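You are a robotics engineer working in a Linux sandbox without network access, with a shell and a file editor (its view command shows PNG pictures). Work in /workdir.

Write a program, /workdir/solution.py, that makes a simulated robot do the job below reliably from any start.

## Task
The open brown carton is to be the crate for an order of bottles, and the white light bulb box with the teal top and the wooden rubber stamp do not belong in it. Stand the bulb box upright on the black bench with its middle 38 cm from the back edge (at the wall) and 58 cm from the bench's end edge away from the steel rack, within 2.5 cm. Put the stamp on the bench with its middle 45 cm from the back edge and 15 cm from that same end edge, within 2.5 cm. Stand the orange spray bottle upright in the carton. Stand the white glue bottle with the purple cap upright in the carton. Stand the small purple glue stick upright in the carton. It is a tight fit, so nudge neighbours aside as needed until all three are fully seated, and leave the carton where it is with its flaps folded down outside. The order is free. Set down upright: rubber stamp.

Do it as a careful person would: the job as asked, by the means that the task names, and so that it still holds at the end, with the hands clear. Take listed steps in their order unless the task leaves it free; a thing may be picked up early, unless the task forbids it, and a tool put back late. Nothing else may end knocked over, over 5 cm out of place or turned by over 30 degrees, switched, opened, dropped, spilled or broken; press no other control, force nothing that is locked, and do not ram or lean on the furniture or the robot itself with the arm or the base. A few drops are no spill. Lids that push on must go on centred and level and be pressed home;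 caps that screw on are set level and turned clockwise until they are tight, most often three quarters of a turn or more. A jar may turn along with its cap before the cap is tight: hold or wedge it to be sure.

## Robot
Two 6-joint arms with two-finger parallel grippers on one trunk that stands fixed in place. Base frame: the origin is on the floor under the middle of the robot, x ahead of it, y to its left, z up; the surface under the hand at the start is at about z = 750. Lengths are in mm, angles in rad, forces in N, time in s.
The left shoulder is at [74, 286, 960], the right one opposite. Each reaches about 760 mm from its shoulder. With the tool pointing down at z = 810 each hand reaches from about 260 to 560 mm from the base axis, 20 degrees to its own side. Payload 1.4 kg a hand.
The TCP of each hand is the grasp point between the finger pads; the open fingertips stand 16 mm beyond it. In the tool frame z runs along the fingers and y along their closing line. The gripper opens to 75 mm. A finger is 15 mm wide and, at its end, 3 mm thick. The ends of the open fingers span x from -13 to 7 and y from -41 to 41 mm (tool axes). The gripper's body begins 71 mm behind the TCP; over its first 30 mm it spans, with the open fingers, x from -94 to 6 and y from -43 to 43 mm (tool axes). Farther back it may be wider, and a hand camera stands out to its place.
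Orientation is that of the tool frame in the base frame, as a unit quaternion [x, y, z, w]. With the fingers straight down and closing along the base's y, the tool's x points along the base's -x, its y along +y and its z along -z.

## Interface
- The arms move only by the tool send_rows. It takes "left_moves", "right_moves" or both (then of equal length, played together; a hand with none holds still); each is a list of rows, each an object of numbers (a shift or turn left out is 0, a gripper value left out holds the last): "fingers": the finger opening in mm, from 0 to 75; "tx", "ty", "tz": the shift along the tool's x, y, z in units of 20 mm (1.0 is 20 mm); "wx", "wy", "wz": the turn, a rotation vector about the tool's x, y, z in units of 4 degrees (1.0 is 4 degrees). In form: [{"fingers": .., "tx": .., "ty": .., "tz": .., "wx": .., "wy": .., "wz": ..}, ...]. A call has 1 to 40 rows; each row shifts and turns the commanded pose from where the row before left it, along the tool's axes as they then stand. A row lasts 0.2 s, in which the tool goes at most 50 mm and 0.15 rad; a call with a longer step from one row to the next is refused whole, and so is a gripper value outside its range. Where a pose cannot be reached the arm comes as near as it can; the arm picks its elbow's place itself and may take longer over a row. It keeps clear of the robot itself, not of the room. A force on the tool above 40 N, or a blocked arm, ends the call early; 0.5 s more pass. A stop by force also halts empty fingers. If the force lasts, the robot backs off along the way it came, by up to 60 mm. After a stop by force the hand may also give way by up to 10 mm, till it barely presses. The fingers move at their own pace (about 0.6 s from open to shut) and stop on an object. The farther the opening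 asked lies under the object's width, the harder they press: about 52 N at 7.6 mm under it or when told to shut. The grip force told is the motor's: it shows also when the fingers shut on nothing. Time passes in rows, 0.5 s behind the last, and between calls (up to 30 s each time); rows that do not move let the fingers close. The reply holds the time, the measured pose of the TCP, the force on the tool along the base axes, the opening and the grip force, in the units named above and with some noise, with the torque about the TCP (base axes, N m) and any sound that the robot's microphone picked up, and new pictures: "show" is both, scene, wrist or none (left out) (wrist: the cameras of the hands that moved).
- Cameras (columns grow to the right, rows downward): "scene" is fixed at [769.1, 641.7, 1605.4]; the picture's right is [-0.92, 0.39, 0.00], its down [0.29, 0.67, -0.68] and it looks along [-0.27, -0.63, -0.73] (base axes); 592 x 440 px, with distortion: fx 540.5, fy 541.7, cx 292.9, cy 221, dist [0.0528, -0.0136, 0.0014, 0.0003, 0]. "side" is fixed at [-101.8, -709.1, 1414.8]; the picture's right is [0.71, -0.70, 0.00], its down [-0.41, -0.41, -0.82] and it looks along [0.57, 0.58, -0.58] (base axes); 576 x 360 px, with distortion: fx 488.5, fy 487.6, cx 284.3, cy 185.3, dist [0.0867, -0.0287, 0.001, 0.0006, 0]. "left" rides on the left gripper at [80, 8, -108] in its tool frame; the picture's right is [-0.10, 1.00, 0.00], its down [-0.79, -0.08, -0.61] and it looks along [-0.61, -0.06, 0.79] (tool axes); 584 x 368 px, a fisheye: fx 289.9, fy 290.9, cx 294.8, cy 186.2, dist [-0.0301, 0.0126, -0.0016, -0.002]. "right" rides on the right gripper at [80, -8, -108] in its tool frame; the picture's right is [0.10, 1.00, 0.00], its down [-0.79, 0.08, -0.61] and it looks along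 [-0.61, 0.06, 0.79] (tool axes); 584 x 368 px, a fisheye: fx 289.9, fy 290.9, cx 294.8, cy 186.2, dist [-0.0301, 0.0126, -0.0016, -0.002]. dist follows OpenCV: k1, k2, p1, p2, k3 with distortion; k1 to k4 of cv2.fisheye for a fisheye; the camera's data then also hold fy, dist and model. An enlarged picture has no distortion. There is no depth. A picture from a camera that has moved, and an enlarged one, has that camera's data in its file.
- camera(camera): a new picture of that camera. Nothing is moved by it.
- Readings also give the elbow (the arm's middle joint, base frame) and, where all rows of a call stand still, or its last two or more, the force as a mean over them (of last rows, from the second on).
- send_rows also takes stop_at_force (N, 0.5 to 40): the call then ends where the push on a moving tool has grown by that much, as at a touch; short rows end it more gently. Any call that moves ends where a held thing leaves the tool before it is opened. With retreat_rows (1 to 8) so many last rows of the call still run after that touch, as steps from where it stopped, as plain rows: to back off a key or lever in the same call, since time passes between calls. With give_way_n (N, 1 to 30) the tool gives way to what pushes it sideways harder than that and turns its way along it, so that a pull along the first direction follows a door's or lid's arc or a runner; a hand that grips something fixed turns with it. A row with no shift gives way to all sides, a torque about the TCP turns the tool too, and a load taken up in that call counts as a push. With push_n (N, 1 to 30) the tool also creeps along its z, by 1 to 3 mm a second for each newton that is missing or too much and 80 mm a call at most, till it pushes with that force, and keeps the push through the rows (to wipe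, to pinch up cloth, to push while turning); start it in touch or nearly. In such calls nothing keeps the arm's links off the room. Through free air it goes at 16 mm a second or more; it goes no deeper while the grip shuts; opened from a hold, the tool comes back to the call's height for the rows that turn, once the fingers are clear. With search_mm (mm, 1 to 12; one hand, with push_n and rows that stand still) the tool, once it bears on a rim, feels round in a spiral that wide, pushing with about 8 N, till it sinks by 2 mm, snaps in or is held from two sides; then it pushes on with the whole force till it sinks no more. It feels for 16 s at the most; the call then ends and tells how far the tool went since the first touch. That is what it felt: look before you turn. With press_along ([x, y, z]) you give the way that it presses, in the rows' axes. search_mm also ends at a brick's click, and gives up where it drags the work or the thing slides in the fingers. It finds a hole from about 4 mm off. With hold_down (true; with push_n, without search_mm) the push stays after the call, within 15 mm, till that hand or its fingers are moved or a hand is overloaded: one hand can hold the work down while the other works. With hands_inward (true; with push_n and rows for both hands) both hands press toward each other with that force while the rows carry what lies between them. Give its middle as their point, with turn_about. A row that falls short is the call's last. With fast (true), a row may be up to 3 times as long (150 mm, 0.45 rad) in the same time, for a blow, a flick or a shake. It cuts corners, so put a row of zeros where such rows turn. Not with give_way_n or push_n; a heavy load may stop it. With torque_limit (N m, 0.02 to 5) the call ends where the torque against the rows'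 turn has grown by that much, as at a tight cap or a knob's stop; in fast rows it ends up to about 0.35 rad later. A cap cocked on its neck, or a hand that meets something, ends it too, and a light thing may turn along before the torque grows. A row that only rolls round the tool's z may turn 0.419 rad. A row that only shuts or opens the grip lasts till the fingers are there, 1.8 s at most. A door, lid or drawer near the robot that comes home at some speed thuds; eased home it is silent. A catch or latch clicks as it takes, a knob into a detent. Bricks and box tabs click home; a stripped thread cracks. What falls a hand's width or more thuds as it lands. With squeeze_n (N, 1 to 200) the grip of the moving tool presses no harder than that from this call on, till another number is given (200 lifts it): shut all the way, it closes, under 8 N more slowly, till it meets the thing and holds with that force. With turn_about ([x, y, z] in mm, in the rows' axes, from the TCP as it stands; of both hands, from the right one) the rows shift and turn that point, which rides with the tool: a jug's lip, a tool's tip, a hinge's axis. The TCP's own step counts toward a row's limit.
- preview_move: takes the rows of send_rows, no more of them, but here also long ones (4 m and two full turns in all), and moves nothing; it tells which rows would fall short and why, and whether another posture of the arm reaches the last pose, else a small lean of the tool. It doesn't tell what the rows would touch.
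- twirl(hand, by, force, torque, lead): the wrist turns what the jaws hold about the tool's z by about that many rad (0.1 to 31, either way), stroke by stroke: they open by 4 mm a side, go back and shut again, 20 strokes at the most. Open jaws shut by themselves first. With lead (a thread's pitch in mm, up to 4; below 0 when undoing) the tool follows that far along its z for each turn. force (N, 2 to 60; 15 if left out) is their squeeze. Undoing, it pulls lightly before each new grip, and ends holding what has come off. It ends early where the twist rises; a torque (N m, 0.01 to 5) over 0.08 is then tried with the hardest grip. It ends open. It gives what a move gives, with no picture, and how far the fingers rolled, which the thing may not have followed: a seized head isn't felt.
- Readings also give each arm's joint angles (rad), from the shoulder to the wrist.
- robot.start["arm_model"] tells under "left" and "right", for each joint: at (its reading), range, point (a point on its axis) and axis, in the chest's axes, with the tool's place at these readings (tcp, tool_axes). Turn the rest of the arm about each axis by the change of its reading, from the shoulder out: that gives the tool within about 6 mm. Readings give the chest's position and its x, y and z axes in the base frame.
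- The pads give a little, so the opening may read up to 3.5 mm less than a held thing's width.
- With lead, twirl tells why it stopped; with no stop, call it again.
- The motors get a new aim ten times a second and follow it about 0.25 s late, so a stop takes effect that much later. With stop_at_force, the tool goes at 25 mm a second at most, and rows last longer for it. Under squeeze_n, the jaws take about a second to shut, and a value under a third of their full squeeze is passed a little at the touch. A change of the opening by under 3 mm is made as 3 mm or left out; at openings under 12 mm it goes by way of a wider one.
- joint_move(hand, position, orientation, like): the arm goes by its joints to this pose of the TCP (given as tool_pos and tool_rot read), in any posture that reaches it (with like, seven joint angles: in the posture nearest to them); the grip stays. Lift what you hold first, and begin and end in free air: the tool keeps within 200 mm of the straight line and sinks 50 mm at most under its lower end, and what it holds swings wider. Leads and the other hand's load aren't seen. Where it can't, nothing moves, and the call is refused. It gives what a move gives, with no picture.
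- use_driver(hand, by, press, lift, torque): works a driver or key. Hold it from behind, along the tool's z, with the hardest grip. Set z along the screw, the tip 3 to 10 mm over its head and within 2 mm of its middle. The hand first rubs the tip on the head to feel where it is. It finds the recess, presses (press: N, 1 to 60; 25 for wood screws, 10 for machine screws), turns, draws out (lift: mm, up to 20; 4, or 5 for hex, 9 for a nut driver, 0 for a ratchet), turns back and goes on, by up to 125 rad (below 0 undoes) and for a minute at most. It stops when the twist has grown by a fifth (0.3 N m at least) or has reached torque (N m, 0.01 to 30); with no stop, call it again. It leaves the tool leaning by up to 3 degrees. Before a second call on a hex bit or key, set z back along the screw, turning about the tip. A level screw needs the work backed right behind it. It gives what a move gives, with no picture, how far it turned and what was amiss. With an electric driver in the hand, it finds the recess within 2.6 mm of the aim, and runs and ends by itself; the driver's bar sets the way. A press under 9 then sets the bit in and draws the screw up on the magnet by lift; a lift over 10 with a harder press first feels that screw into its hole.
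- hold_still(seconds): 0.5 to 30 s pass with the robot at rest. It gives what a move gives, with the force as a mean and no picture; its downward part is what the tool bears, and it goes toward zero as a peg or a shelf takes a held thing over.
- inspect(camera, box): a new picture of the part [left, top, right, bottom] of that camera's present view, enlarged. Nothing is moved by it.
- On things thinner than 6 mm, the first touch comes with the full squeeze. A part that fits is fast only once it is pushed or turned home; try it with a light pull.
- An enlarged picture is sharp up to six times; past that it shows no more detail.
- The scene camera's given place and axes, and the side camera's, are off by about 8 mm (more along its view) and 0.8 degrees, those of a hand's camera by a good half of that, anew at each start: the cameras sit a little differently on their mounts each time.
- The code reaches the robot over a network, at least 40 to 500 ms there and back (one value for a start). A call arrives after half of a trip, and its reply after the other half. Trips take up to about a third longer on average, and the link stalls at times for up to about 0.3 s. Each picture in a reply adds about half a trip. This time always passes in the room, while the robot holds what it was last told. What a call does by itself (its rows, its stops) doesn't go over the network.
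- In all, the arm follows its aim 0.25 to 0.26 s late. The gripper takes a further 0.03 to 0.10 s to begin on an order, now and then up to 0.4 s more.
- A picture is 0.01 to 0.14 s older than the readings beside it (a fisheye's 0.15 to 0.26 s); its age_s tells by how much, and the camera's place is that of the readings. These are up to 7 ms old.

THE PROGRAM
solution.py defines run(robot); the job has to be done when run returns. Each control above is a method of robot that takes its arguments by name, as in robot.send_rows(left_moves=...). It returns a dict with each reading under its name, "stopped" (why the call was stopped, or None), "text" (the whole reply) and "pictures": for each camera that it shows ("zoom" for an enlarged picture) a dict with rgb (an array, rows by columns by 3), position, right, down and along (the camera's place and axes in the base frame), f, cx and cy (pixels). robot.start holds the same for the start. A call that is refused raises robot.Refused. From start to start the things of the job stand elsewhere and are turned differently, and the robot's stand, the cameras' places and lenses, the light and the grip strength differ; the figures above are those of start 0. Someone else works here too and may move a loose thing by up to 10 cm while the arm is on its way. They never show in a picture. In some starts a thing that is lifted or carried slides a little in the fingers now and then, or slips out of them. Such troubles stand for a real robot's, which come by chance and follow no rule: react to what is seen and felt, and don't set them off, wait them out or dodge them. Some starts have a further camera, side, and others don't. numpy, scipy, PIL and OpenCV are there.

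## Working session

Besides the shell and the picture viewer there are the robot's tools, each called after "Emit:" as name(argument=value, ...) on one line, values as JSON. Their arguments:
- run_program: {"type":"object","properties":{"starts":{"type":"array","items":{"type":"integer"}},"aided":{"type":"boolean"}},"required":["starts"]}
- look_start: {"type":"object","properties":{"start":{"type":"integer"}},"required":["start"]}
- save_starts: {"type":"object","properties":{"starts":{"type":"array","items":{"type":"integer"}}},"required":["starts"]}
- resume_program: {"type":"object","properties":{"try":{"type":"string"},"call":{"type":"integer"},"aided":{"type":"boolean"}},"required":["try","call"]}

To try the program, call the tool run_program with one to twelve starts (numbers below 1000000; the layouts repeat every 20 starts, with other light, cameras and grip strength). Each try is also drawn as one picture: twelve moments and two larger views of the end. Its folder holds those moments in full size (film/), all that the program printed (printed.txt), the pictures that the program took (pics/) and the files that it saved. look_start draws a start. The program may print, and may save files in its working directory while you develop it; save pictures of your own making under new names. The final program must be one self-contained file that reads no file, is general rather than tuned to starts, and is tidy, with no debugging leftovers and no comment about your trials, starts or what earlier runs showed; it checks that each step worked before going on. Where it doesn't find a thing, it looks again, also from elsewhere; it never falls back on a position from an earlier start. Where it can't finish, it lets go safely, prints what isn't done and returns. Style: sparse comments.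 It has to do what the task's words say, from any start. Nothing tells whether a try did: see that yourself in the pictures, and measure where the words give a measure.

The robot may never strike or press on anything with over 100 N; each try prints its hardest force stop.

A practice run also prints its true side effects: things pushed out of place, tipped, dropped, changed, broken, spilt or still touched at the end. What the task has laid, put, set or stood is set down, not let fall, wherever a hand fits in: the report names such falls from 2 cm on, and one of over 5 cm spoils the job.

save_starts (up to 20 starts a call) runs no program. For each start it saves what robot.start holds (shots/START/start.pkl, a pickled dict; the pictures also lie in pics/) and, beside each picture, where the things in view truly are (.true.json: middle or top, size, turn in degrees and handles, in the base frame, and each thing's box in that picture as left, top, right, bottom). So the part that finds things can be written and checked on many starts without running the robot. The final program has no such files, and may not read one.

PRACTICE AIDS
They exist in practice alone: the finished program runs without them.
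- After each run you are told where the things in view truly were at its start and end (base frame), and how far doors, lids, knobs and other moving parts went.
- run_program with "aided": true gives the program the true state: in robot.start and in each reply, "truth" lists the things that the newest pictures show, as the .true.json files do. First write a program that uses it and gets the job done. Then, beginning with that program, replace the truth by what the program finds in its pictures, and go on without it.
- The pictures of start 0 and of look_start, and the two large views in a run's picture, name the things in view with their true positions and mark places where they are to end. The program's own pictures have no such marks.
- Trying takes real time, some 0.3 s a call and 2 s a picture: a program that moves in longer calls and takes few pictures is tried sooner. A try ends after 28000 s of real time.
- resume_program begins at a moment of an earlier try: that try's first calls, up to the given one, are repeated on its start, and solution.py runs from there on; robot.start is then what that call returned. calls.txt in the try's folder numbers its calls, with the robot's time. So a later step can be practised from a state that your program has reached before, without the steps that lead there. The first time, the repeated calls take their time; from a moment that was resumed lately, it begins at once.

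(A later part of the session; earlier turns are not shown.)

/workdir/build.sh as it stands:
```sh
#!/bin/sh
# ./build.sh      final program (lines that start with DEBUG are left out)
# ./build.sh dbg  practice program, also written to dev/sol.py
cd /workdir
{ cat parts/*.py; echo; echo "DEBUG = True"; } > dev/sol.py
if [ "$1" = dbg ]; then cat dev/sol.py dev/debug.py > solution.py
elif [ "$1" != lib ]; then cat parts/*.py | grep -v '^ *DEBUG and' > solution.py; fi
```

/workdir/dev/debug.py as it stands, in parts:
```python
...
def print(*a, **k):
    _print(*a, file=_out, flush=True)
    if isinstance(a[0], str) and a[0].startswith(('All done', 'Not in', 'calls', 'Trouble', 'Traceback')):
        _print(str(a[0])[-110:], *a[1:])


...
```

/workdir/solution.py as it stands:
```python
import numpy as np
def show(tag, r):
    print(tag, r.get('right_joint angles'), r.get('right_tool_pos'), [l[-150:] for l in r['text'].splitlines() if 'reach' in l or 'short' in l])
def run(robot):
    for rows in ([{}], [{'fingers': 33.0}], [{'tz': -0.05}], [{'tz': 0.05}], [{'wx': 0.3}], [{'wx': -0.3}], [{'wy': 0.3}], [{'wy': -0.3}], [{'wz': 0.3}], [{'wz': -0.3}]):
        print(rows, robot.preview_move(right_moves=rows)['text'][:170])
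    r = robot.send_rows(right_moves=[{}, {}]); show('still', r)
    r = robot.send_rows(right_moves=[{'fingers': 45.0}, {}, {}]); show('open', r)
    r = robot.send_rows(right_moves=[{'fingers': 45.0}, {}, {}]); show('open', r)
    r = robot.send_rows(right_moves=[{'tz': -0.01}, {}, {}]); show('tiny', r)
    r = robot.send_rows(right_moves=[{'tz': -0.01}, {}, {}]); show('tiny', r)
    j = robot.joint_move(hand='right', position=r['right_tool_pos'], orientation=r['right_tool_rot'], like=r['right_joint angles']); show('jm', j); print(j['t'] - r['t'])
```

```bash
cd /workdir && cat parts/5_planning.py parts/6_arm.py
```

```text
# ---------------------------------------------------------------- planning

RANDOM = np.random.default_rng(0)
ANY_WAY = np.arange(0, 360, 15)
OPEN = 75.0
LEAVE_SPARE = 7.5
TRANSIT_GAP = 24.0
HOPELESS = 20.0
JOINT_SWEEP = np.array([500, 500, 400, 280, 220, 130])


def grips_at(height, width, azimuths, tilts, cost=0.0, ahead=0.0, back=0.0, rolls=(0,)):
    azimuth, tilt, roll = combinations(*[np.array(angles) * DEG for angles in (azimuths, tilts, rolls)])
    poses = turn(Z, azimuth) @ shift(ahead, 0, height) @ pointing(0.0, tilt) @ turn(Z, roll) @ shift(z=-back)
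    return poses, np.full(len(poses), width), cost + 0.5 * np.minimum((tilt - 0.4) ** 2, 2) + abs(roll)


ACROSS, ENDWAYS, SLANTS = (0, 180), (90, 270), [*range(-160, -10, 10), *range(20, 161, 10)]
GRIPS = {
    "box": [grips_at(height, 60.4, ANY_WAY[::6], range(-70, 91, 5), cost + abs(ahead) / 40, ahead)
            for height, cost in ((88, 0), (98, 0.4), (103, 1.2)) for ahead in range(-12, 13, 6)],
    "stamp": [grips_at(KNOB_Z, 2 * KNOB_RADIUS, ANY_WAY, [*range(-10, 66, 5), -50, -60, 75, 90], cost, back=back)
              for back, cost in ((0, 0), (4, 0.3), (8, 1.4))],
    "stick": [grips_at(height, 25, ANY_WAY, range(-72, 89, 8), cost, back=back)
              for height, back, cost in ((76, 0, 0), (86, 0, 0.3), (84, 10, 1.5))],
    "glue": [grips_at(141, 29.2, ANY_WAY, range(-80, 89, 8), back=3),
             grips_at(75, 66.4, ENDWAYS, range(-80, 91, 10), 1.0, back=4)],
    "spray": [grips_at(209, 23.2, ACROSS, range(-20, 81, 5)),
              grips_at(147, 27, ANY_WAY, (-85, -75, -65, 65, 75, 85), 3.0)],
}
FALLEN_GRIPS = {
    "box": [grips_at(height, 60.4, range(skew, 360 + skew, 90), SLANTS, abs(skew) / 8, back=8)
            for height in (20, 55, 88) for skew in (-12, 0, 12)],
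    "stamp": [grips_at(KNOB_Z, 2 * KNOB_RADIUS, ANY_WAY, SLANTS, back=8, rolls=(-30, 0, 30)),
              grips_at(10, 60.6, ENDWAYS, SLANTS, back=8),
              *[grips_at(9, 18, ANY_WAY, [90], ahead=-22, back=2, rolls=(-90, 90))]],
    "stick": [grips_at(height, 25, ANY_WAY, SLANTS, (back - 8) / 4, back=back)
              for height in (20, 50, 80) for back in (8, 12)],
    "glue": [grips_at(141, 29.2, ANY_WAY, SLANTS, back=5),
             *[grips_at(height, 66.4, ENDWAYS, SLANTS, 1.0, back=6) for height in (30, 75)]],
    "spray": [grips_at(147, 27, ANY_WAY, SLANTS, 3.0)],
}


def grips_for(name, pose):
    """Poses of the tool in the thing's frame, the thing's width there, and how little each is liked."""
    kinds = GRIPS[name] if lean(pose) < 45 * DEG else GRIPS[name] + FALLEN_GRIPS[name]
    grips, widths, liking = map(np.concatenate, zip(*kinds))
    downward = (pose @ grips)[:, Z, Z] < 0.1
    return grips[downward], widths[downward], liking[downward]


def opening_for(width, spare):
    return np.minimum(width + 2 * spare, OPEN)


def tightness(gap):
    return np.exp((6 - np.maximum(gap, -20)) / 2.5)


def strain(joints):
    room = joint_room(joints)
    awkward = 0.1 * (joints[..., 0] ** 2 + (joints[..., 4] - np.pi / 2) ** 2)
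    return np.where(room > 0.05, np.exp((0.08 - room) / 0.06) + awkward, np.inf)


def gap_to(bodies, solid, poses, spacing):
    """The least distance of a solid from the bodies, for each of its poses."""
    flat = poses.reshape(-1, 4, 4)
    gap, skin = np.full(len(flat), FAR), solid.skin(spacing).astype(np.float32)
    radius = norm(solid.high - solid.low) / 2
    for other, place in bodies:
        local = (inverse(place) @ flat).astype(np.float32)
        centre = apply(local, solid.centre[None])[:, 0]
        away = norm(np.maximum(0, np.maximum(other.low - centre, centre - other.high)))
        near = np.nonzero(away < radius + FAR)[0]
        for first in range(0, len(near), 300):
            some = near[first:first + 300]
            gap[some] = np.minimum(gap[some], other.distance(apply(local[some], skin)).min(-1))
    return gap.reshape(poses.shape[:-2])


def hand_gap(bodies, tools, opening):
    fingers = [gap_to(bodies, finger, tools @ shift(y=side * opening / 2), 5) for side, finger in FINGERS.items()]
    return np.min([*fingers, gap_to(bodies, PALM, tools, 10) - 1, gap_to(bodies, HAND_CAMERA, tools, 8) - 2], 0)


def slab_to(height):
    return Solid(Part(PLAIN, block((-500, 2000), (-2000, 2000), (0, height)))), np.eye(4)


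def sample(costs, count):
    """Indices of cheap entries, picked loosely so that they differ."""
    order = np.argsort(costs + 0.5 * RANDOM.exponential(size=len(costs)))[:count]
    return order[costs[order] < 2 * HOPELESS]


def along(way, start, end):
    """The steps of a way between two distances from its beginning, which it may pass."""
    way = np.vstack([-way[1] * [1, 1, 1, 0, 0, 0], way])
    run = norm(way[:, :3]) * np.sign(np.arange(len(way)) - 0.5)
    return np.stack([np.interp(np.linspace(start, end, 12), run, column) for column in way.T], 1)


def length_of(way):
    return norm(way[-1, :3])


@dataclass
class Stop:
    """Where a thing is taken or left, and the ways out from there: without it, and with it."""
    cost: float
    pose: np.ndarray
    opening: float
    bare: np.ndarray
    laden: np.ndarray


@dataclass
class Plan:
    cost: float
    name: str
    hand: str
    grip: np.ndarray
    width: float
    take: Stop
    leave: Stop
    parks: bool = False


class Planner:
    """Grips, ways and routes for one arm, and for the thing it is to move."""

    def __init__(self, world, hand, fixtures, name=None):
        self.world, self.hand, self.name = world, hand, name
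        self.things = [(SOLIDS[other], pose) for other, pose in world.things.items() if other != name]
        fallen = name in world.state and lean(world.state[name]) > 45 * DEG
        self.spare = LEAVE_SPARE if fallen or name == "stamp" else 13.0
        self.bench = slab_to(BENCH_Z + (-4 if fallen else 3))
        self.bodies = self.things + fixtures + [self.bench]
        self.carton = [(CARTON_FILLED, world.state["carton"])] if "carton" in world.state else []

    def arm_gap(self, joints, opening):
        _, fore, wrist, tools = self.world.links(self.hand, joints)
        return np.min([hand_gap(self.bodies, tools, opening), gap_to(self.bodies, FOREARM_BODY, fore, 25) - 10,
                       gap_to(self.bodies, WRIST_BODY, wrist, 25) - 10], 0)

    def lifts(self, poses, height, swing, count):
        """Steps up from each pose that let the thing's top lean toward the arm at the end."""
        outward = unit((poses[..., :3, 3] - arm_base(self.hand)) * [1, 1, 0])
        part = np.linspace(0, 1, count)[:, None]
        spin = np.cross(outward, [0, 0, 1])[..., None, :] * swing * DEG * part ** 2
        return np.concatenate([np.broadcast_to(part * [0, 0, height], spin.shape), spin], -1)

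    def reach_cost(self, poses, grips):
        """A first rating, by the joints alone, of holding the thing at a pose and above it."""
        height = np.where(self.world.in_carton(poses[..., :3, 3]), CARTON_RIM + 15, 45)
        raised = shift(z=height) @ nudge(poses, self.lifts(poses, 0, 12, 2)[..., 1, :])
        strains = sum(strain(self.world.joints(self.hand, pose @ grips)) for pose in (poses, raised))
        return strains + self.sag_cost(poses, grips)

    def sag_cost(self, poses, grips):
        """A load held far out from the wrist and the shoulder bends the arm too much."""
        thing = THINGS[self.name]
        load = apply(poses, np.array([[0, 0, thing.balance_z]]))[..., 0, :2]
        wrist = apply(poses @ grips, -WRIST_TO_TCP[None])[..., 0, :2]
        sag = thing.weight * (norm(load - wrist) ** 2 / STIFFNESS[-1]
                              + 1.4 * norm(load - arm_base(self.hand)[:2]) ** 2 / STIFFNESS[0])
        return (sag / 42) ** 6

    def bare_way(self, tool, opening, own=()):
        """The best way out for the open hand, and its cost."""
        back, part = -tool[:3, Z], np.array([0, 0.1, 0.22, 0.36, 0.55, 0.75, 1])[:, None]
        ways = np.array([part * [*unit(way) * length, 0, 0, 0] for length in (65, 110)
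                         for way in (back, back + [0, 0, 1], back + [0, 0, 9])])
        tools = nudge(tool, ways)
        joints = self.world.joints(self.hand, tools)
        gaps, own_gaps = self.arm_gap(joints, opening), hand_gap(own, tools, opening)
        costs = (strain(joints).max(1) + 0.7 * tightness(gaps.min(1)) + tightness(gaps).mean(1)
                 + tightness(own_gaps.min(1)) + tightness(np.minimum(gaps, own_gaps)[:, -1] - 12)
                 + 0.002 * norm(ways[:, -1]))
        return ways[costs.argmin()], costs.min()

    def laden_way(self, pose, grip, width):
        """The best way out with the thing in the hand, and its cost."""
        ways = np.array([self.lifts(pose, height, swing, 9) for height, swing in
                         ((50, 0), (55, 12), (145, 0), (147, 6), (150, 12), (155, 22))])
        poses, solid = nudge(pose, ways), SOLIDS[self.name]
        joints = self.world.joints(self.hand, poses @ grip)
        gaps, own_gaps = self.arm_gap(joints, width), gap_to(self.things, solid, shift(z=10) @ poses, 6)
        own_gaps = np.where(own_gaps > own_gaps[:, :1] - 1, np.maximum(own_gaps, 10), own_gaps)
        end_gaps = np.minimum(gaps[:, -1], gap_to(self.things + self.carton, solid, poses[:, -1], 6))
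        costs = (strain(joints).max(1) + 0.5 * tightness(gaps.min(1)) + tightness(own_gaps.min(1))
                 + tightness(end_gaps - 12) + self.sag_cost(poses, grip).max(1)
                 + 150 * norm(ways[:, -1, 3:]) / ways[:, -1, Z] + 0.001 * ways[:, -1, Z])
        return ways[costs.argmin()], costs.min()

    def stop(self, pose, grip, width, spare, cost=0.0):
        opening = opening_for(width, spare)
        bare, bare_cost = self.bare_way(pose @ grip, opening, [(SOLIDS[self.name], pose)])
        laden, laden_cost = self.laden_way(pose, grip, width)
        return Stop(cost + bare_cost + laden_cost, pose, opening, bare, laden)

    def grip_costs(self):
        """A first rating of each grip on the thing as it lies."""
        pose = self.world.state[self.name]
        grips, widths, liking = grips_for(self.name, pose)
        costs, openings = liking + self.reach_cost(pose, grips), opening_for(widths, self.spare)
        able = np.isfinite(costs)
        costs[able] += tightness(self.arm_gap(self.world.joints(self.hand, pose @ grips[able]), openings[able]))
        costs[able] += tightness(hand_gap([(SOLIDS[self.name], np.eye(4))], grips[able], openings[able]))
        return costs

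    def likely_pairs(self, grips, widths, grip_costs, targets, target_costs, count):
        """Promising pairs of a grip and a target, with a first rating."""
        grip, target = combinations(np.nonzero(grip_costs < HOPELESS)[0], np.nonzero(target_costs < HOPELESS)[0])
        keep = sample((grip_costs[grip] + target_costs[target]) / 8, 12000)
        grip, target = grip[keep], target[keep]
        costs = grip_costs[grip] + target_costs[target] + self.reach_cost(targets[target], grips[grip])
        keep = sample(costs / 3, 600)
        grip, target = grip[keep], target[keep]
        joints = self.world.joints(self.hand, targets[target] @ grips[grip])
        costs = costs[keep] + tightness(self.arm_gap(joints, opening_for(widths[grip], LEAVE_SPARE)))
        keep = sample(costs, count)
        return grip[keep], target[keep], costs[keep]

    def transfers(self, targets, target_costs):
        """Worked-out plans; more are drawn while they turn out much worse than first rated."""
        pose, takes, plans = self.world.state[self.name], {}, []
        (grips, widths, liking), grip_costs = grips_for(self.name, pose), self.grip_costs()
        for _ in range(4):
            *pairs, ratings = self.likely_pairs(grips, widths, grip_costs, targets, target_costs, 14)
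            for grip, target in zip(*pairs):
                if grip not in takes:
                    takes[grip] = self.stop(pose, grips[grip], widths[grip], self.spare, liking[grip])
                    grip_costs[grip] = takes[grip].cost
                if grip_costs[grip] < 3 * HOPELESS:
                    leave = self.stop(targets[target], grips[grip], widths[grip], LEAVE_SPARE, target_costs[target])
                    plans.append(Plan(takes[grip].cost + leave.cost, self.name, self.hand, grips[grip],
                                      widths[grip], takes[grip], leave))
            if not len(ratings) or any(plan.cost < ratings.min() + 4 for plan in plans):
                break
        return plans

    def leaves(self, grip, width, targets, target_costs):
        for target in self.likely_pairs(grip[None], np.array([width]), np.zeros(1), targets, target_costs, 16)[1]:
            yield self.stop(targets[target], grip, width, LEAVE_SPARE, target_costs[target])

    def onward_costs(self, poses, targets, target_costs):
        """A first rating of moving the thing between each of these poses and the best of the targets."""
        grips, widths, liking = grips_for(self.name, poses[0])
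        liking = liking + tightness(hand_gap([self.bench], poses[0] @ grips, widths))
        grip, _, costs = self.likely_pairs(grips, widths, liking, targets, target_costs, 40)
        return (self.reach_cost(poses[:, None], grips[grip]) + costs).min(1, initial=np.inf)

    def transit_gap(self, joints, opening, grip):
        gap = self.arm_gap(joints, opening)
        if grip is None:
            return gap
        poses = self.world.links(self.hand, joints)[-1] @ inverse(grip)
        return np.minimum(gap, gap_to(self.bodies + self.carton, SOLIDS[self.name], poses, 10))

    def leeway(self, poses, grip, width):
        """The least room that the arm and the held thing have at these poses."""
        joints = self.world.joints(self.hand, poses @ grip)
        if joint_room(joints).min() < 0:
            return -FAR
        own_gaps = gap_to(self.things, SOLIDS[self.name], shift(z=10) @ poses, 6)
        return min(self.arm_gap(joints, width).min(), own_gaps.min())

    def route(self, start, goal, opening, grip=None):
        """Joint angles to pass through on a clear way, or None."""
        ends = np.array([start, goal])
        end_gaps = self.transit_gap(ends, opening, grip)
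        end_places = link_poses(self.hand, ends)[-1][:, :3, 3]

        def clear(a, b):
            joints = np.linspace(a, b, int(norm((b - a) * JOINT_SWEEP) / 15) + 2)
            away = norm(link_poses(self.hand, joints)[-1][:, None, :3, 3] - end_places)
            needed = np.minimum((end_gaps - 3 + 0.12 * away).min(1), TRANSIT_GAP)
            return (self.transit_gap(joints, opening, grip) >= needed).all()

        if clear(start, goal):
            return ends
        for scatter in (0.2, 0.4):
            detours = RANDOM.normal([0, -0.6, -0.3, 0, 0, 0], [1, 0.7, 0.7, 0.8, 0.6, 0.8], (300, 6))
            stops = start + RANDOM.uniform(-0.1, 1.1, (300, 1)) * (goal - start) + scatter * detours
            stops = stops[joint_room(stops) > 0.1]
            nodes = np.vstack([ends, stops[self.transit_gap(stops, opening, grip) > TRANSIT_GAP + 3]])
            lengths, passed = norm((nodes[:, None] - nodes) * JOINT_SWEEP) + 60, set()
            for _ in range(120):
                before = dijkstra(lengths, indices=1, return_predecessors=True)[1]
                if before[0] < 0:
                    break
                path = [0]
                while path[-1] != 1:
                    path.append(before[path[-1]])
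                for a, b in zip(path, path[1:]):
                    if (a, b) not in passed and not clear(nodes[a], nodes[b]):
                        lengths[a, b] = lengths[b, a] = np.inf
                        break
                    passed.add((a, b))
                else:
                    return nodes[path]
        return None

    def viewpoints(self, point):
        """Joint angles at which the hand's camera has this point in plain view."""
        offset = point - arm_base(self.hand)
        azimuth, tilt, roll, distance = RANDOM.uniform([-0.8, 0, -1.2, 230], [0.8, 1.1, 1.2, 620], (2500, 4)).T
        tools = pointing(np.arctan2(offset[Y], offset[X]) + azimuth, tilt) @ turn(Z, roll)
        sight = self.world.state[self.hand][:3, 3] + distance[:, None] * [-0.35, 0, 0.94]
        tools[:, :3, 3] = point - apply(tools, sight[:, None])[:, 0]
        joints = self.world.joints(self.hand, tools)
        joints = joints[(joint_room(joints) > 0.12) & (tools[:, X, 3] > 200)]
        return joints[self.arm_gap(joints, OPEN) > TRANSIT_GAP + 3]


def ease_of_taking(world, name):
    """The cost of the best grip with either hand."""
    return min(Planner(world, hand, [], name).grip_costs().min() for hand in SIDES)


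def footprints(name, poses):
    """How far the part of a thing that is inside the carton extends in each direction."""
    corners = SOLIDS[name].corners
    return (apply(poses, corners[corners[:, Z] < CARTON_RIM])[..., :2] @ ring(0, 1)[:, :2].T).max(-2)


def crowding(these, those):
    return tightness((-these[:, None] - np.roll(those, 12, -1)).max(-1) - 1).astype(np.float32)


def carton_slots(world, name):
    """Upright poses in the carton, with their footprints and how tight they are."""
    carton, yaws = world.state["carton"], ANY_WAY[:1] if name == "stick" else ANY_WAY[:12]
    u, v, yaw = combinations(np.arange(-68, 69, 4), np.arange(-32, 33, 4), yaws * DEG)
    poses = shift(u, v, CARTON_FLOOR) @ turn(Z, yaw)
    extents = footprints(name, poses)
    costs = tightness(np.tile(CARTON_INSIDE, 2) - extents[:, ::6]).sum(1)
    for other, pose in world.things.items():
        if other not in (name, "carton") and world.packed(other):
            costs += crowding(extents, footprints(other, inverse(carton) @ pose[None]))[:, 0]
    keep = sample(costs, 450 if name == "stick" else 250)
    return carton @ poses[keep], extents[keep], costs[keep]


def turned(poses, costs, yaws):
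    """Each pose at each of these further turns about its upright axis."""
    return (poses[:, None] @ turn(Z, yaws * DEG)).reshape(-1, 4, 4), np.repeat(costs, len(yaws))


def packing_targets(world, name, later):
    """Poses in the carton, rated also by the room they leave for the bottles that come later."""
    poses, extents, costs = carton_slots(world, name)
    ahead, before = np.zeros((len(poses), 1), np.float32), None
    for other in later:
        slots, other_extents, other_costs = carton_slots(world, other)
        both, source = turned(slots, other_costs, ANY_WAY[::12])[0], world.state[other][None]
        reach = np.min([Planner(world, hand, [], other).onward_costs(both, source, np.zeros(1)) for hand in SIDES], 0)
        other_costs = other_costs + np.minimum(reach.reshape(-1, 2).min(1), 4)
        mutual = 0 if before is None else crowding(before, other_extents)
        ahead = (ahead[..., None] + mutual).min(1, initial=np.inf) + crowding(extents, other_extents) + other_costs
        ahead, before = ahead.astype(np.float32), other_extents
    ahead = ahead.min(1, initial=1e6)
    return turned(poses, costs + ahead - ahead.min(initial=1e6), ANY_WAY if name == "stick" else ANY_WAY[::12])


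def parking_targets(world, name, clutter, upright):
    """Poses on bare bench, away from its front edge, from the other things and from the goals."""
    bench, (depth, aside) = world.bench, combinations(np.arange(90, 500, 30), np.arange(80, 950, 30))
    spots = bench @ shift(depth - BENCH_DEPTH, -aside)
    others = [(SOLIDS[other], pose) for other, pose in world.things.items() if other != name]
    goals = [(SOLIDS[other], bench @ goal) for other, goal in GOALS.items() if other != name]
    gaps = gap_to(others + goals + clutter + [(RACK, bench)], ELBOW_ROOM, spots, 15)
    free, pose = gaps > (0 if upright else 35), world.state[name]
    costs = (FAR - gaps) / 40 + norm(spots[:, :3, 3] - pose[:3, 3]) / 600 + np.maximum(150 - depth, 0) / 100
    poses, costs = turned(spots[free], costs[free], ANY_WAY[::2])
    return poses if upright else poses @ max(lying(name), key=lambda side: side[Z, :3] @ pose[Z, :3]), costs


# ---------------------------------------------------------------- moving a soft arm

FRICTION = np.array([0.28, 0.55, 0.6, 0.38, 0.42, 0.36]) * DEG
EMPTY = 3.0
ROW_KEYS = ("tx", "ty", "tz", "wx", "wy", "wz")
ROW_UNITS = np.repeat([20, 4 * DEG], 3)


class Arm:
    """Steers the joint readings to their aims, allowing for friction and for the load."""

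    def __init__(self, robot, hand):
        self.robot, self.hand = robot, hand
        self.joints, self.opening = read_joints(robot.start, hand), robot.start[f"{hand}_grip_width"]
        self.aim = self.command = self.joints
        self.bias, self.friction, self.drag = np.zeros(6), FRICTION.copy(), np.zeros(6)
        self.doubt = np.tile(np.diag([0.3 * DEG, 0.15 * DEG]) ** 2, (6, 1, 1))
        self.weight, self.balance = 0.0, np.zeros(3)

    def lead(self, joints):
        """How far the command has to lie beyond these readings."""
        tools = link_poses(self.hand, joints + 1e-4 * np.eye(7, 6))[-1]
        heights = apply(tools, self.balance[None])[:, 0, Z]
        return self.bias + self.friction * self.drag + self.weight * (heights[:6] - heights[6]) / 1e-4 / STIFFNESS

    def steps(self, commands):
        tools = link_poses(self.hand, commands)[-1]
        return between(np.eye(4), inverse(tools[:-1]) @ tools[1:])

    def send(self, rows, **options):
        try:
            reply = self.robot.send_rows(**{f"{self.hand}_moves": rows + [{}]}, **options)
        except self.robot.Refused as refusal:
            raise Trouble(f"a move was refused ({refusal})") from None
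        self.joints, self.opening = read_joints(reply, self.hand), reply[f"{self.hand}_grip_width"]
        if reply["stopped"] or "out of reach" in reply["text"]:
            DEBUG and print("   STOP", reply["stopped"], [l for l in reply["text"].splitlines() if "reach" in l], self.opening)
            self.weight *= self.opening > EMPTY
            self.drag = np.zeros(6)
            self.aim, self.command = self.joints, self.joints + self.lead(self.joints)
            raise Trouble(reply["stopped"] or "a pose was out of reach")

    def go_through(self, commands):
        path = [self.command]
        for command in commands:
            for count in itertools.count(2):
                piece = np.linspace(path[-1], command, count)
                steps = self.steps(piece)
                if norm(steps[:, :3]).max() < 48 and norm(steps[:, 3:]).max() < 0.145:
                    break
            path.extend(piece[1:])
        for first in range(0, len(path) - 1, 38):
            piece = np.array(path[first:first + 39])
            self.send([dict(zip(ROW_KEYS, step)) for step in (self.steps(piece) / ROW_UNITS).tolist()])
            self.command = piece[-1]

    def play(self, aims):
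        commands, before = [], self.joints
        for aim in aims:
            self.drag = np.clip(self.drag + (aim - before) / (0.1 * DEG), -1, 1)
            commands.append(np.clip(aim + self.lead(aim), JOINT_LOW - 0.02, JOINT_HIGH))
            before = aim
        self.go_through(commands)
        self.aim = aims[-1]

    def follow(self, path, pace, learn=True):
        """Goes through these joint angles at about that many mm a row, easing in and out."""
        if joint_room(path).min() < -0.03:
            raise Trouble("a pose was out of reach")
        path = np.vstack([self.joints, path])
        run = np.append(0, np.cumsum(norm(np.diff(path, axis=0) * JOINT_SWEEP)))
        time = np.linspace(0, 1, int(1.5 * run[-1] / pace) + 3)[1:]
        self.play(np.stack([np.interp(run[-1] * time ** 2 * (3 - 2 * time), run, angles) for angles in path.T], 1))
        DEBUG and log_move(self, path, run[-1], learn)
        if learn:
            self.learn(run[-1])

    def learn(self, distance):
        """A Kalman filter for each joint's bias and friction, from where it came to rest."""
        self.doubt += np.diag([(0.06 + min(distance, 400) / 1500) * DEG, 0.03 * DEG]) ** 2
        slopes = np.stack([np.ones(6), self.drag], 1)
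        spread = (self.doubt @ slopes[..., None])[..., 0]
        gain = spread / ((slopes * spread).sum(1, keepdims=True) + (0.08 * DEG) ** 2)
        self.doubt -= gain[..., None] * spread[:, None]
        bias, friction = gain.T * np.clip(self.aim - self.joints, -DEG, DEG)
        self.bias = np.clip(self.bias + bias, -2 * DEG, 2 * DEG)
        self.friction = np.clip(self.friction + friction, 0.2 * FRICTION, 2 * FRICTION)

    def miss(self):
        """From where the thing in the hand, or the empty tool, is to where it should be."""
        tools = link_poses(self.hand, np.array([self.joints, self.aim]))[-1]
        return np.diff(apply(tools, self.balance[None])[:, 0], axis=0)[0]

    def settle(self, within):
        for _ in range(4):
            if norm(self.miss() * [1, 1, 0.6]) > within:
                self.follow(self.aim, 20)

    def bear(self, weight):
        """Takes up a load, or lets the bench have it, without moving."""
        commands, old = [], self.weight
        for self.weight in np.linspace(old, weight, int(abs(weight - old)) + 2)[1:]:
            commands.append(self.aim + self.lead(self.aim))
        self.go_through(commands)

    def relax(self):
        """Stops pressing on anything, so that the hand stays put when it opens."""
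        self.aim, self.drag = self.joints, np.zeros(6)
        self.go_through([self.aim + self.lead(self.aim)])

    def set_fingers(self, *openings, **options):
        self.send([{"fingers": float(opening)} for opening in openings] + [{}], **options)
```

```bash
cd /workdir && cat parts/7_job.py
```

```text
# ---------------------------------------------------------------- the job

ABOVE_ALL = BENCH_Z + 225
POST = np.array([-0.7, -0.7, 2.0, 1.37, 0.87, -1.8])  # out of the way, the camera toward the bench
REGRIP_COST = 3.0
MOST_ATTEMPTS = 8


@dataclass
class Hold:
    name: str
    hand: str
    grip: np.ndarray
    width: float
    plan: Plan
    tries: int = 0


class Job:
    def __init__(self, robot):
        self.robot, self.world = robot, World()
        self.world.mount_cameras(robot.start)
        self.arms = {hand: Arm(robot, hand) for hand in SIDES}
        self.fixed = [camera for camera in robot.start["pictures"] if camera not in SIDES]
        self.wide_views, self.gains = {}, {}
        self.clutter, self.hold, self.missing = [], None, set(THINGS)
        self.attempts, self.moves = dict.fromkeys(THINGS, 0), dict.fromkeys(THINGS, 0)

    # ---- seeing

    def view(self, camera, focus=None):
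        """A new picture; of a fixed camera, enlarged around the focus if that is given."""
        picture = None
        if focus is not None and camera in self.fixed:
            wide = self.wide_views[camera]
            pixels = wide.project(apply(inverse(self.world.state[camera]), focus))
            middle, half = (pixels.min(0) + pixels.max(0)) / 2, np.maximum(np.ptp(pixels, axis=0) / 2 + 15, 60)
            box = np.clip([middle - half, middle + half], 0, wide.size).astype(int)
            if (box[1] - box[0]).min() > 50:
                picture = self.robot.inspect(camera=camera, box=box.ravel().tolist())["pictures"]["zoom"]
        whole = picture is None
        if whole:
            picture = self.robot.camera(camera=camera)["pictures"][camera]
            self.gains[camera] = grey_gains(picture["rgb"])
        view = View(camera, picture, self.gains[camera], {hand: arm.joints for hand, arm in self.arms.items()},
                    {hand: arm.opening for hand, arm in self.arms.items()})
        if camera in SIDES:
            view.unsteadiness *= 1 + 0.5 * self.arms[camera].weight
        elif whole:
            self.wide_views[camera] = view
        return view

    def look(self, hands=SIDES, at=None):
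        """Checks all things against new pictures, and looks for those that aren't where they were."""
        world, held, focus = self.world, self.hold and self.hold.name, None
        if held:
            world.add(held, self.held_pose(), HELD)
        if at:
            near = norm((world.state[at] - world.state["carton"])[:2, 3]) < 150
            focus = np.vstack([apply(world.state[name], SOLIDS[name].corners) for name in [at] + ["carton"] * int(near)])
            hands = SIDES if near and len(self.fixed) < 2 else hands
        views = [self.view(camera, focus) for camera in (*self.fixed, *hands)]
        seen, lost = world.observe(views, [name for name in world.things if name != held])
        self.missing -= seen
        if held:
            self.track(views)
        lost = [name for name in lost if name not in self.missing or name == at]
        if lost and at:
            views += [self.view(camera) for camera in self.fixed]
        for name in lost:
            self.seek(name, views)
        return views

    def track(self, views):
        """Follows the held thing, which may slide, swing or spin in the fingers."""
        hold, tool = self.hold, self.tool(self.hold.hand)
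        swing, slide = combinations(np.arange(-84, 85, 12) * DEG, (0, 10, 20))
        slips = np.vstack([shift(z=-slide) @ tool @ turn(Y, swing) @ inverse(hold.grip),
                           self.held_pose() @ turn(Z, np.arange(0, THINGS[hold.name].period, 20) * DEG)])
        self.world.follow(hold.name, slips, views)
        self.note_grip(inverse(self.world.state[hold.name]) @ tool)

    def note_grip(self, grip):
        self.hold.grip = grip
        self.arms[self.hold.hand].balance = (inverse(grip) @ [0, 0, THINGS[self.hold.name].balance_z, 1])[:3]

    def seek(self, name, views):
        world, before = self.world, self.world.things
        contents = [other for other in before if name == "carton" != other and world.packed(other) and world.stands(other)]
        if not world.find(name, views, set(before) - self.missing - set(contents)):
            return self.missing.add(name)
        self.missing.discard(name)
        for other in contents:
            world.add(other, nearest_turn(world.state[name], before[name]) @ inverse(before[name]) @ before[other], STANDING)

    def look_from_above(self, hand, point):
        """Looks at a point from as steep an angle as the hand can reach."""
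        joints = self.cautious_planner(hand).viewpoints(point)
        if not len(joints):
            return []
        sights = (self.world.links(hand, joints)[-1] @ self.world.state[hand])[:, :3, 3] - point
        costs = 0.05 * norm(joints - POST) + norm(sights) / 3000 - unit(sights)[:, Z]
        self.travel(hand, joints[costs.argmin()])
        views = self.look([hand])
        self.travel(hand, POST)
        return views

    def search(self, name):
        """Looks for a missing thing from one place after another."""
        carton = self.world.state["carton"][:3, 3]
        points = [self.world.state[name][:3, 3]] * 2 if name in self.world.state else []
        points += [carton + [x, y, 0] for x, y in ((0, 0), (0, -250), (0, 250), (200, -200), (200, 200))]
        for count, point in enumerate(points):
            hands = sorted(SIDES, key=lambda hand: norm(point - arm_base(hand)))
            if name in self.missing:
                views = self.look_from_above(hands[count == 1], point + [0, 0, 50])
            if name in self.missing and views:
                self.seek(name, views)

    # ---- moving

    def tool(self, hand):
        return self.world.links(hand, self.arms[hand].joints)[-1]

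    def held_pose(self):
        return self.tool(self.hold.hand) @ inverse(self.hold.grip)

    def planner(self, hand, name=None):
        other = self.arms["left" if hand == "right" else "right"]
        fixtures = self.world.arm_bodies(other.hand, other.joints, OPEN) + [(solid, np.eye(4)) for solid in TRUNK]
        if self.world.bench is not None:
            fixtures += [(RACK, self.world.bench), (WALL, self.world.bench), *self.clutter]
        return Planner(self.world, hand, fixtures, name)

    def cautious_planner(self, hand):
        """While a thing isn't accounted for, the hand keeps above all of them."""
        planner = self.planner(hand)
        if self.world.bench is None or self.missing:
            planner.bodies.append(slab_to(ABOVE_ALL))
        return planner

    def travel(self, hand, goal):
        arm, hold = self.arms[hand], self.hold
        if hold and hold.hand == hand:
            route = self.planner(hand, hold.name).route(arm.joints, goal, hold.width, hold.grip)
        else:
            route = self.cautious_planner(hand).route(arm.joints, goal, arm.opening)
            if route is None:
                route = self.planner(hand).route(arm.joints, goal, arm.opening)
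        if route is None:
            raise Trouble("there is no clear way for the arm")
        for joints in route[1:]:
            arm.follow(joints, 28 - 2 * arm.weight if hold else 40)

    def glide(self, hand, tools, within=None):
        """Takes the tool slowly through these poses."""
        arm = self.arms[hand]
        arm.follow(self.world.joints(hand, tools), 14)
        if within:
            arm.settle(within)
            DEBUG and print("   glide miss", arm.miss().round(1), "bias", (arm.bias / DEG).round(2))
            if norm(arm.miss()) > 10:
                raise Trouble("the hand was held up")

    def back_out(self, hand):
        """Takes the empty hand out from among the things."""
        arm, planner = self.arms[hand], self.planner(hand)
        if planner.arm_gap(arm.joints[None], arm.opening)[0] < TRANSIT_GAP - 4:
            way, cost = planner.bare_way(self.tool(hand), arm.opening)
            if np.isfinite(cost):
                self.glide(hand, nudge(self.tool(hand), way))

    def withdraw(self, hand):
        if norm(self.arms[hand].joints - POST) > 0.1:
            self.back_out(hand)
            self.travel(hand, POST)

    # ---- getting to know the bench

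    def raise_arms(self):
        for hand, arm in self.arms.items():
            tool = self.tool(hand)
            axis = np.cross(unit((tool[:3, 3] - arm_base(hand)) * [1, 1, 0]), [0, 0, 1])
            steps = [[0, 0, rise, *axis * tilt] for rise, tilt in ((12, 0.05), (35, 0.2), (75, 0.4), (120, 0.62))]
            arm.follow(self.world.joints(hand, nudge(tool, steps)), 25)
        for hand in SIDES:
            self.travel(hand, POST)

    def find_things(self, views):
        for name in ("carton", "spray", "glue", "stick", "box", "stamp"):
            if name in self.missing and (name == "carton" or "carton" not in self.missing):
                self.seek(name, views)

    def calibrate(self, hand):
        """Looks at the carton and along the bench from postures that differ widely."""
        carton, views, postures = self.world.state["carton"][:3, 3], [], [POST]
        for offset in ([0, 0, 90], [0, 0, 90], [0, 0, 90], [60, 170 * SIDES[hand], 0], [160, 90 * SIDES[hand], 0]):
            joints = self.cautious_planner(hand).viewpoints(carton + offset)
            if len(joints):
                postures.append(joints[norm(joints[:, None] - postures).min(1).argmax()])
                self.travel(hand, postures[-1])
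                views.append(self.view(hand))
                self.missing -= self.world.observe(views[-1:], list(self.world.things))[0]
        self.travel(hand, POST)
        return views

    def prepare(self):
        self.find_things([self.view(camera) for camera in self.fixed])
        if "carton" in self.missing:
            self.find_things([self.view(hand) for hand in SIDES])
        if "carton" in self.missing:
            raise Trouble("the carton was not found")
        self.missing = set(THINGS)
        views = [view for hand in SIDES for view in self.calibrate(hand)]
        bench = self.world.find_bench(views)
        if bench is None:
            raise Trouble("the bench's edges were not found")
        self.find_things(self.look() + views)
        self.clutter = [(solid, np.eye(4)) for solid in self.world.find_clutter(self.wide_views["scene"], bench)]
        self.world.bench = bench

    def survey(self):
        """Looks over the bench. At the end, nothing counts as in place until it is seen once more."""
        if not self.undone():
            self.missing = set(THINGS)
        self.find_things(self.look())
        for name in sorted(self.missing):
            self.search(name)

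    # ---- choosing the next move

    def done(self, name):
        if self.world.bench is None or name in self.missing or not self.world.stands(name):
            return False
        if name in GOALS:
            return norm((self.world.state[name] - self.world.bench @ GOALS[name])[:2, 3]) < 12
        return self.world.packed(name)

    def undone(self):
        return [name for name in (*GOALS, *BOTTLES) if not self.done(name)]

    def targets(self, name):
        world = self.world
        waiting = [other for other in BOTTLES if other != name and other in world.state and not self.world.packed(other)]
        if name in BOTTLES:
            return packing_targets(world, name, waiting)
        poses = (self.world.bench @ GOALS[name])[None] @ turn(Z, ANY_WAY * DEG)
        costs = tightness(gap_to(Planner(world, "left", [], name).things, SOLIDS[name], poses, 6) - 10)
        after = World({**world.state, name: poses[0]})
        for other in waiting:
            if norm(world.state[other][:2, 3] - poses[0, :2, 3]) < 250:
                costs += 10 * (ease_of_taking(after, other) > ease_of_taking(world, other) + 0.5)
        return poses, costs

    def plan(self, name):
        """The best move for a thing: to where it belongs, or else to a place to grip it anew."""
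        planners, (targets, costs) = [self.planner(hand, name) for hand in SIDES], self.targets(name)
        plans = [plan for planner in planners for plan in planner.transfers(targets, costs)]
        for upright in (True,) if self.world.stands(name) else (True, False):
            if min([plan.cost for plan in plans], default=np.inf) < (5 if upright else 15):
                break
            spots, spot_costs = parking_targets(self.world, name, self.clutter, upright)
            onward = np.min([planner.onward_costs(spots, targets, np.minimum(costs, 5)) for planner in planners], 0)
            targets, costs = spots, spot_costs + np.minimum(onward, 8 if upright else 15) + REGRIP_COST * (1 + self.moves[name])
            plans += [replace(plan, parks=True) for planner in planners for plan in planner.transfers(targets, costs)]
        return min([plan for plan in plans if plan.cost < 3 * HOPELESS], key=lambda plan: plan.cost, default=None)

    def next_plan(self):
        undone = [name for name in self.undone() if name not in self.missing and self.attempts[name] < MOST_ATTEMPTS]
        in_the_way = [name for name in undone if self.world.packed(name)]
        if any(name not in self.world.state or self.world.packed(name) for name in GOALS):
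            undone = [name for name in undone if name in GOALS]
        detours = []
        for name in in_the_way + [name for name in undone if name not in in_the_way]:
            plan = self.plan(name)
            if plan and (name in in_the_way or not plan.parks):
                return plan
            if plan:
                detours.append(plan)
                if name in BOTTLES:
                    break
        return min(detours, key=lambda plan: self.moves[plan.name], default=None)

    # ---- moving one thing

    def take(self, plan):
        world, name, hand, way = self.world, plan.name, plan.hand, plan.take.bare
        arm, thing = self.arms[hand], THINGS[name]
        self.attempts[name] += 1
        arm.set_fingers(plan.take.opening)
        self.travel(hand, world.joints(hand, nudge(plan.take.pose @ plan.grip, way[-1])))
        for start, end in ((length_of(way), 38), (38, 0), (0, 0)):
            world.loosen(name, spread_of(3, 0, 0, 3))
            self.look([hand], at=name)
            planned, target = plan.take.pose @ plan.grip, world.state[name] @ plan.grip
            if name in ("stick", "stamp"):
                target = shift(*(target - planned)[:3, 3]) @ planned
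            change = between(planned, target)
            gone = name in self.missing and not world.packed(name)
            if gone or norm(change[:3]) > 9 or norm(change[3:]) > 0.2:
                raise Trouble(f"the {thing.label} has moved")
            tools = nudge(target, along(way, start, end))
            if norm(tools[-1, :3, 3] - self.tool(hand)[:3, 3]) > 4:
                self.glide(hand, tools, within=3)
        arm.set_fingers(0, 0, 0, 0, 0, 0, squeeze_n=thing.squeeze)
        DEBUG and print("   shut", arm.opening)
        self.moves[name] += 1
        if not -7 < arm.opening - plan.width < 5:
            arm.set_fingers(plan.take.opening)
            raise Trouble(f"the {thing.label} was not gripped")
        self.hold = Hold(name, hand, plan.grip, arm.opening + 1.5, plan)
        off_centre = (inverse(target) @ self.tool(hand))[Y, 3]
        self.note_grip(inverse(world.state[name]) @ self.tool(hand) @ shift(y=-off_centre))
        arm.aim, pose = arm.joints, self.held_pose()
        arm.bear(thing.weight)
        self.glide(hand, nudge(pose, plan.take.laden) @ self.hold.grip)
        self.lift_clear()

    def check_hold(self):
        hold = self.hold
        if abs(self.arms[hold.hand].opening - hold.width) > 7:
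            raise Trouble(f"the {THINGS[hold.name].label} slipped")
        self.look([hold.hand], at=hold.name)

    def lift_clear(self):
        """Lifts the held thing until it hangs free."""
        world, hold = self.world, self.hold
        for _ in range(4):
            self.check_hold()
            pose, planner = world.state[hold.name], self.planner(hold.hand, hold.name)
            if planner.transit_gap(self.arms[hold.hand].joints[None], hold.width, hold.grip)[0] > 8:
                return
            height = max(world.height(hold.name), 0)
            way, cost = planner.laden_way(shift(z=-height) @ pose, hold.grip, hold.width)
            if not np.isfinite(cost) or height > length_of(way) - 5:
                return
            steps = along(way, height, length_of(way))
            self.glide(hold.hand, nudge(pose, steps - steps[0]) @ hold.grip)

    def choose_stop(self):
        """Where to leave the thing, now that it is known how it hangs in the hand."""
        hold, stops = self.hold, []
        planner = self.planner(hold.hand, hold.name)
        hold.tries += 1
        if hold.plan.parks and hold.tries <= 2:
            stops = [planner.stop(hold.plan.leave.pose, hold.grip, hold.width, LEAVE_SPARE)]
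        elif hold.tries <= 3:
            stops = list(planner.leaves(hold.grip, hold.width, *self.targets(hold.name)))
        for upright in (True, False):
            if min([stop.cost for stop in stops], default=np.inf) > HOPELESS:
                spots, costs = parking_targets(self.world, hold.name, self.clutter, upright)
                stops += planner.leaves(hold.grip, hold.width, spots, costs + (5 if upright else 15))
        stop = min(stops, key=lambda stop: stop.cost, default=None)
        if stop is None or not np.isfinite(stop.cost):
            raise Trouble(f"there is no place to leave the {THINGS[hold.name].label}")
        return stop

    def lower(self, stop):
        """Brings the held thing down in stages, looking at each. Tells whether it got there."""
        world, hold = self.world, self.hold
        top, inside = length_of(stop.laden), world.in_carton(stop.pose[:3, 3])
        in_carton = inverse(world.state["carton"]) @ stop.pose
        room = self.planner(hold.hand, hold.name).leeway(nudge(stop.pose, stop.laden), hold.grip, hold.width)
        self.travel(hold.hand, world.joints(hold.hand, nudge(stop.pose, stop.laden[-1]) @ hold.grip))
        heights = (top, top - 12, 80, 16, -2) if inside else (top, 16, -2)
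        for start, end in zip(heights, heights[1:]):
            self.check_hold()
            pose = world.state["carton"] @ in_carton if inside else stop.pose
            rest = nudge(pose, along(stop.laden, start, 0))
            leeway = self.planner(hold.hand, hold.name).leeway(rest, hold.grip, hold.width)
            if leeway < min(room - 3, 2) or norm((pose - stop.pose)[:3, 3]) > 15:
                DEBUG and print("   NOTE no leeway", round(room, 1), start)
                return False
            self.glide(hold.hand, nudge(pose, along(stop.laden, start, end)) @ hold.grip, 3 if end > 0 else None)
        return self.seat(pose)

    def seat(self, pose):
        """Lets the floor take the weight. Tells whether the thing rests there as it should."""
        world, hold = self.world, self.hold
        arm, height = self.arms[hold.hand], np.inf
        arm.bear(0.0)
        for _ in range(3):
            self.check_hold()
            before, height = height, world.height(hold.name)
            DEBUG and print("   down", (world.state[hold.name] - pose)[:3, 3].round(1), round(height, 1), round(lean(inverse(pose) @ world.state[hold.name]) / DEG, 1))
            if not 2.5 < height < before - 1.5:
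                break
            lower = shift(z=-min(height + 1, 8)) @ world.links(hold.hand, arm.aim)[-1]
            arm.follow(world.joints(hold.hand, lower), 10, learn=False)
        if height < 8 and lean(inverse(pose) @ world.state[hold.name]) < 7 * DEG:
            return True
        arm.bear(THINGS[hold.name].weight)
        return False

    def let_go(self):
        hold, arm = self.hold, self.arms[self.hold.hand]
        self.hold, arm.weight, arm.balance = None, 0.0, np.zeros(3)
        self.world.rest(hold.name)
        self.missing.add(hold.name)
        if arm.opening > EMPTY:
            wide = opening_for(hold.width, LEAVE_SPARE)
            arm.relax()
            arm.set_fingers(*np.minimum([arm.opening + 4, arm.opening + 9, wide], wide))
            self.back_out(hold.hand)
        self.look([hold.hand], at=hold.name)

    def leave(self):
        for _ in range(3):
            if self.lower(self.choose_stop()):
                return self.let_go()
            self.lift_clear()
        raise Trouble(f"the {THINGS[self.hold.name].label} did not go down")

    def clear_hands(self):
        """Sets down what is still held, and takes the hands to their posts."""
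        if self.hold and self.arms[self.hold.hand].opening < EMPTY:
            self.let_go()
        elif self.hold:
            self.hold.width = self.arms[self.hold.hand].opening + 1.5
            self.lift_clear()
            self.leave()
        for hand in SIDES:
            self.withdraw(hand)

    def advance(self):
        """Does the next step. Tells whether there was one."""
        self.clear_hands()
        if self.world.bench is None:
            self.prepare()
        self.survey()
        plan = self.next_plan()
        if plan:
            DEBUG and print("PLAN", plan.name, plan.hand, "parks" * plan.parks, round(plan.take.cost, 1), round(plan.leave.cost, 1), "tilt", round(180 - lean(plan.grip) / DEG), plan.grip[:3, 3].round(), plan.leave.pose[:3, 3].round(), round(lean(plan.leave.pose) / DEG))
            self.take(plan)
            self.leave()
        return plan is not None

    def put_down_here(self):
        """The last resort: lowers the held thing until it meets something, and opens the hand."""
        hold, arm = self.hold, self.arms[self.hold.hand]
        for _ in range(30):
            self.glide(hold.hand, shift(z=[-8]) @ self.world.links(hold.hand, arm.aim)[-1])
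            self.world.add(hold.name, self.held_pose(), HELD)
            if self.world.height(hold.name) < 3 or arm.miss()[Z] < -8:
                break
        arm.bear(0.0)
        self.let_go()


def tried(step):
    """Runs a step and gives its result, or None after trouble."""
    try:
        return step()
    except Trouble as trouble:
        print(f"Trouble: {trouble}.")


def run(robot):
    job = Job(robot)
    tried(job.raise_arms)
    for _ in range(30):
        if tried(job.advance) is False:
            break
    tried(job.clear_hands)
    if job.hold:
        tried(job.put_down_here)
        tried(job.clear_hands)
    undone = ", ".join(THINGS[name].label for name in job.undone())
    print(f"Not in place: {undone}." if undone else "All done.")
```

```bash
cd /workdir && cp -r parts parts_v4 && ./build.sh && awk 'length > 120 {print FILENAME": "FNR": "length": "$0}' solution.py; python - <<'E'
import ast,re,collections
src=open('/workdir/solution.py').read()
t=ast.parse(src)
names=collections.Counter(re.findall(r'[A-Za-z_]\w*',src))
print([n for n,c in names.items() if c==1 and any((isinstance(x,(ast.FunctionDef,ast.ClassDef)) and x.name==n) or (isinstance(x,ast.Name) and isinstance(x.ctx,ast.Store) and x.id==n) or (isinstance(x,ast.Attribute) and isinstance(x.ctx,ast.Store) and x.attr==n) or (isinstance(x,ast.arg) and x.arg==n) for x in ast.walk(t))])
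E
python -m pyflakes solution.py 2>&1 | head; cat dev/edit.py; cat dev/t_lie.py; cat dev/events.py; cat dev/brief.py; ls runs
```

```text
solution.py: 1509: 121:             focus = np.vstack([apply(world.state[name], SOLIDS[name].corners) for name in [at] + ["carton"] * int(near)])
solution.py: 1538: 123:         contents = [other for other in before if name == "carton" != other and world.packed(other) and world.stands(other)]
solution.py: 1543: 125:             world.add(other, nearest_turn(world.state[name], before[name]) @ inverse(before[name]) @ before[other], STANDING)
solution.py: 1692: 121:         waiting = [other for other in BOTTLES if other != name and other in world.state and not self.world.packed(other)]
solution.py: 1712: 128:             targets, costs = spots, spot_costs + np.minimum(onward, 8 if upright else 15) + REGRIP_COST * (1 + self.moves[name])
['__len__', '__getitem__']
python3.13: No module named pyflakes
def sub(path, old, new, count=1):
    s=open('/workdir/parts/'+path).read()
    assert s.count(old)>=1, (path, old)
    assert count!=1 or s.count(old)==1, ('many', path, old)
    open('/workdir/parts/'+path,'w').write(s.replace(old,new))
from util import *
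sol.DEBUG=False
class R: pass
def desc(p,w):
    return f"{p.hand[0]}{'P' if p.parks else ''}{'L' if lean(p.leave.pose)>1 else ''} {p.take.cost:.1f}+{p.leave.cost:.1f} t{180-lean(p.grip)/DEG:.0f} z{p.grip[2,3]:.0f}"
def setup(k):
    d,T=shot(k); r=R(); r.start=d; job=Job(r); w=job.world
    for n,P in T.items(): w.add(n,P,spread_of(1,1,1,1))
    c=T['carton'][:3,3]; job.world.bench=shift(c[0]+570,c[1]+400,750); job.missing=set()
    if 'stamp' not in T: w.add('stamp',shift(c[0]+21,c[1]+21,753)@turn(Z,np.pi/2),spread_of(1,1,1,1))
    for h,side in SIDES.items(): job.arms[h].joints=POST
    return job,w
def case(name,seed):
    rng=np.random.default_rng(seed); k=int(rng.integers(20)); job,w=setup(k); c=w.state['carton']
    for n in GOALS: w.state[n]=job.world.bench@GOALS[n]
    order=list(BOTTLES)
    for n in order[:order.index(name) if name in order else 0]:
        P,cost=job.targets(n); w.state[n]=P[cost.argmin()]
    home=w.state[name][:2,3].copy()
    if name in GOALS and rng.random()<.5: home=np.array([rng.uniform(330,480),rng.uniform(-250,250)])
    for _ in range(200):
        sides=lying(name); L=turn(Z,rng.uniform(0,6.3))@sides[rng.integers(len(sides))]
        axis=L[:3,Z]; P=shift(*(home+axis[:2]*(SOLIDS[name].high[Z]/2+rng.uniform(0,40))+rng.normal(0,10+_,2)),750)@L
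        if gap_to([(SOLIDS[o],p) for o,p in w.things.items() if o!=name]+[(CARTON_FILLED,c)],SOLIDS[name],P[None],5)[0]>2: break
    w.state[name]=P
    return k,job,w
if __name__=='__main__':
  name=sys.argv[1]
  for seed in (range(int(sys.argv[2]),int(sys.argv[3])) if len(sys.argv)==4 else map(int,sys.argv[3].split(','))):
    k,job,w=case(name,seed); P=w.state[name]; m=middle_of(name,P)
    g=gap_to([(SOLIDS[o],p) for o,p in w.things.items() if o!=name],SOLIDS[name],P[None],5)[0]
    out=[]; t0=time.time()
    for i in range(6):
        if job.done(name): break
        p=job.plan(name)
        if p is None: break
        out.append(desc(p,w)); w.state[name]=p.leave.pose; job.moves[name]+=1
    print('ok  ' if job.done(name) else 'FAIL',name,seed,'L',k,m[:2].round(),'top→%.0f'%(np.arctan2(P[1,2],P[0,2])/DEG),'gap %.0f'%g,' | '.join(out),'%.0fs'%(time.time()-t0),flush=True)
import sys; sys.path.insert(0,'/workdir/dev')
from util import *
for run in sys.argv[1:]:
    L=[e for e in load(run) if e['n']]; out=[]
    cams={v['camera'] for e in L for v in e['views']}
    for n,t in L[0].get('first',{}).items():
        d=np.array(L[0]['truth'][n]['centre'])-t['centre']
        if norm(d)>4: out.append(f"early {n} jumps {d.round()}")
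    for a,b in zip(L,L[1:]):
        held={e['hold']['name'] for e in (a,b) if e.get('hold')}
        for n in a['truth']:
            d=np.array(b['truth'][n]['centre'])-a['truth'][n]['centre']
            if n not in held and norm(d)>4: out.append(f"#{b['n']} {n} jumps {d.round()} (at {a['at']},{b['at']})")
        if a.get('hold') and b.get('hold') and a['hold']['name']==b['hold']['name']:
            d=between(inverse(a['hold']['grip']),inverse(b['hold']['grip']))
            n=a['hold']['name']
            ca,cb=[apply(inverse(e['hold']['grip']),SOLIDS[n].centre[None])[0] for e in (a,b)]
            if norm(cb-ca)>4 or norm(d[3:])>4*DEG: out.append(f"#{a['n']} {n} in hand {(cb-ca).round()} {(d[3:]/DEG).round()}")
    print(run,'side' in cams,*out,sep='\n   ')
import sys,re,glob
# brief.py run_dir... : the notable lines of printed.txt
for d in sys.argv[1:]:
    print('==',d)
    for l in open(d+'/log.txt'):
        if re.match(r'(PLAN|Trouble|Stopped|Not in|All done|calls|Traceback|\w*Error|   (STOP|SOUND|bench|LOST|NOTE))',l): print(l.rstrip()[:170])
002_start1
003_start1
003_start4
003_start9
004_start13
004_start19
005_start19
006_start19
007_start0
008_start0
009_start22
009_start27
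009_start29
009_start33
010_start27
010_start33
010_start42
010_start43
010_start45
010_start46
010_start48
010_start58
011_start44
011_start49
011_start50
011_start51
011_start52
011_start54
011_start55
011_start56
011_start57
011_start58
011_start59
011_start66
012_start60
012_start61
012_start62
012_start63
012_start65
012_start67
012_start69
012_start72
012_start76
012_start79
013_start79
014_start79
```

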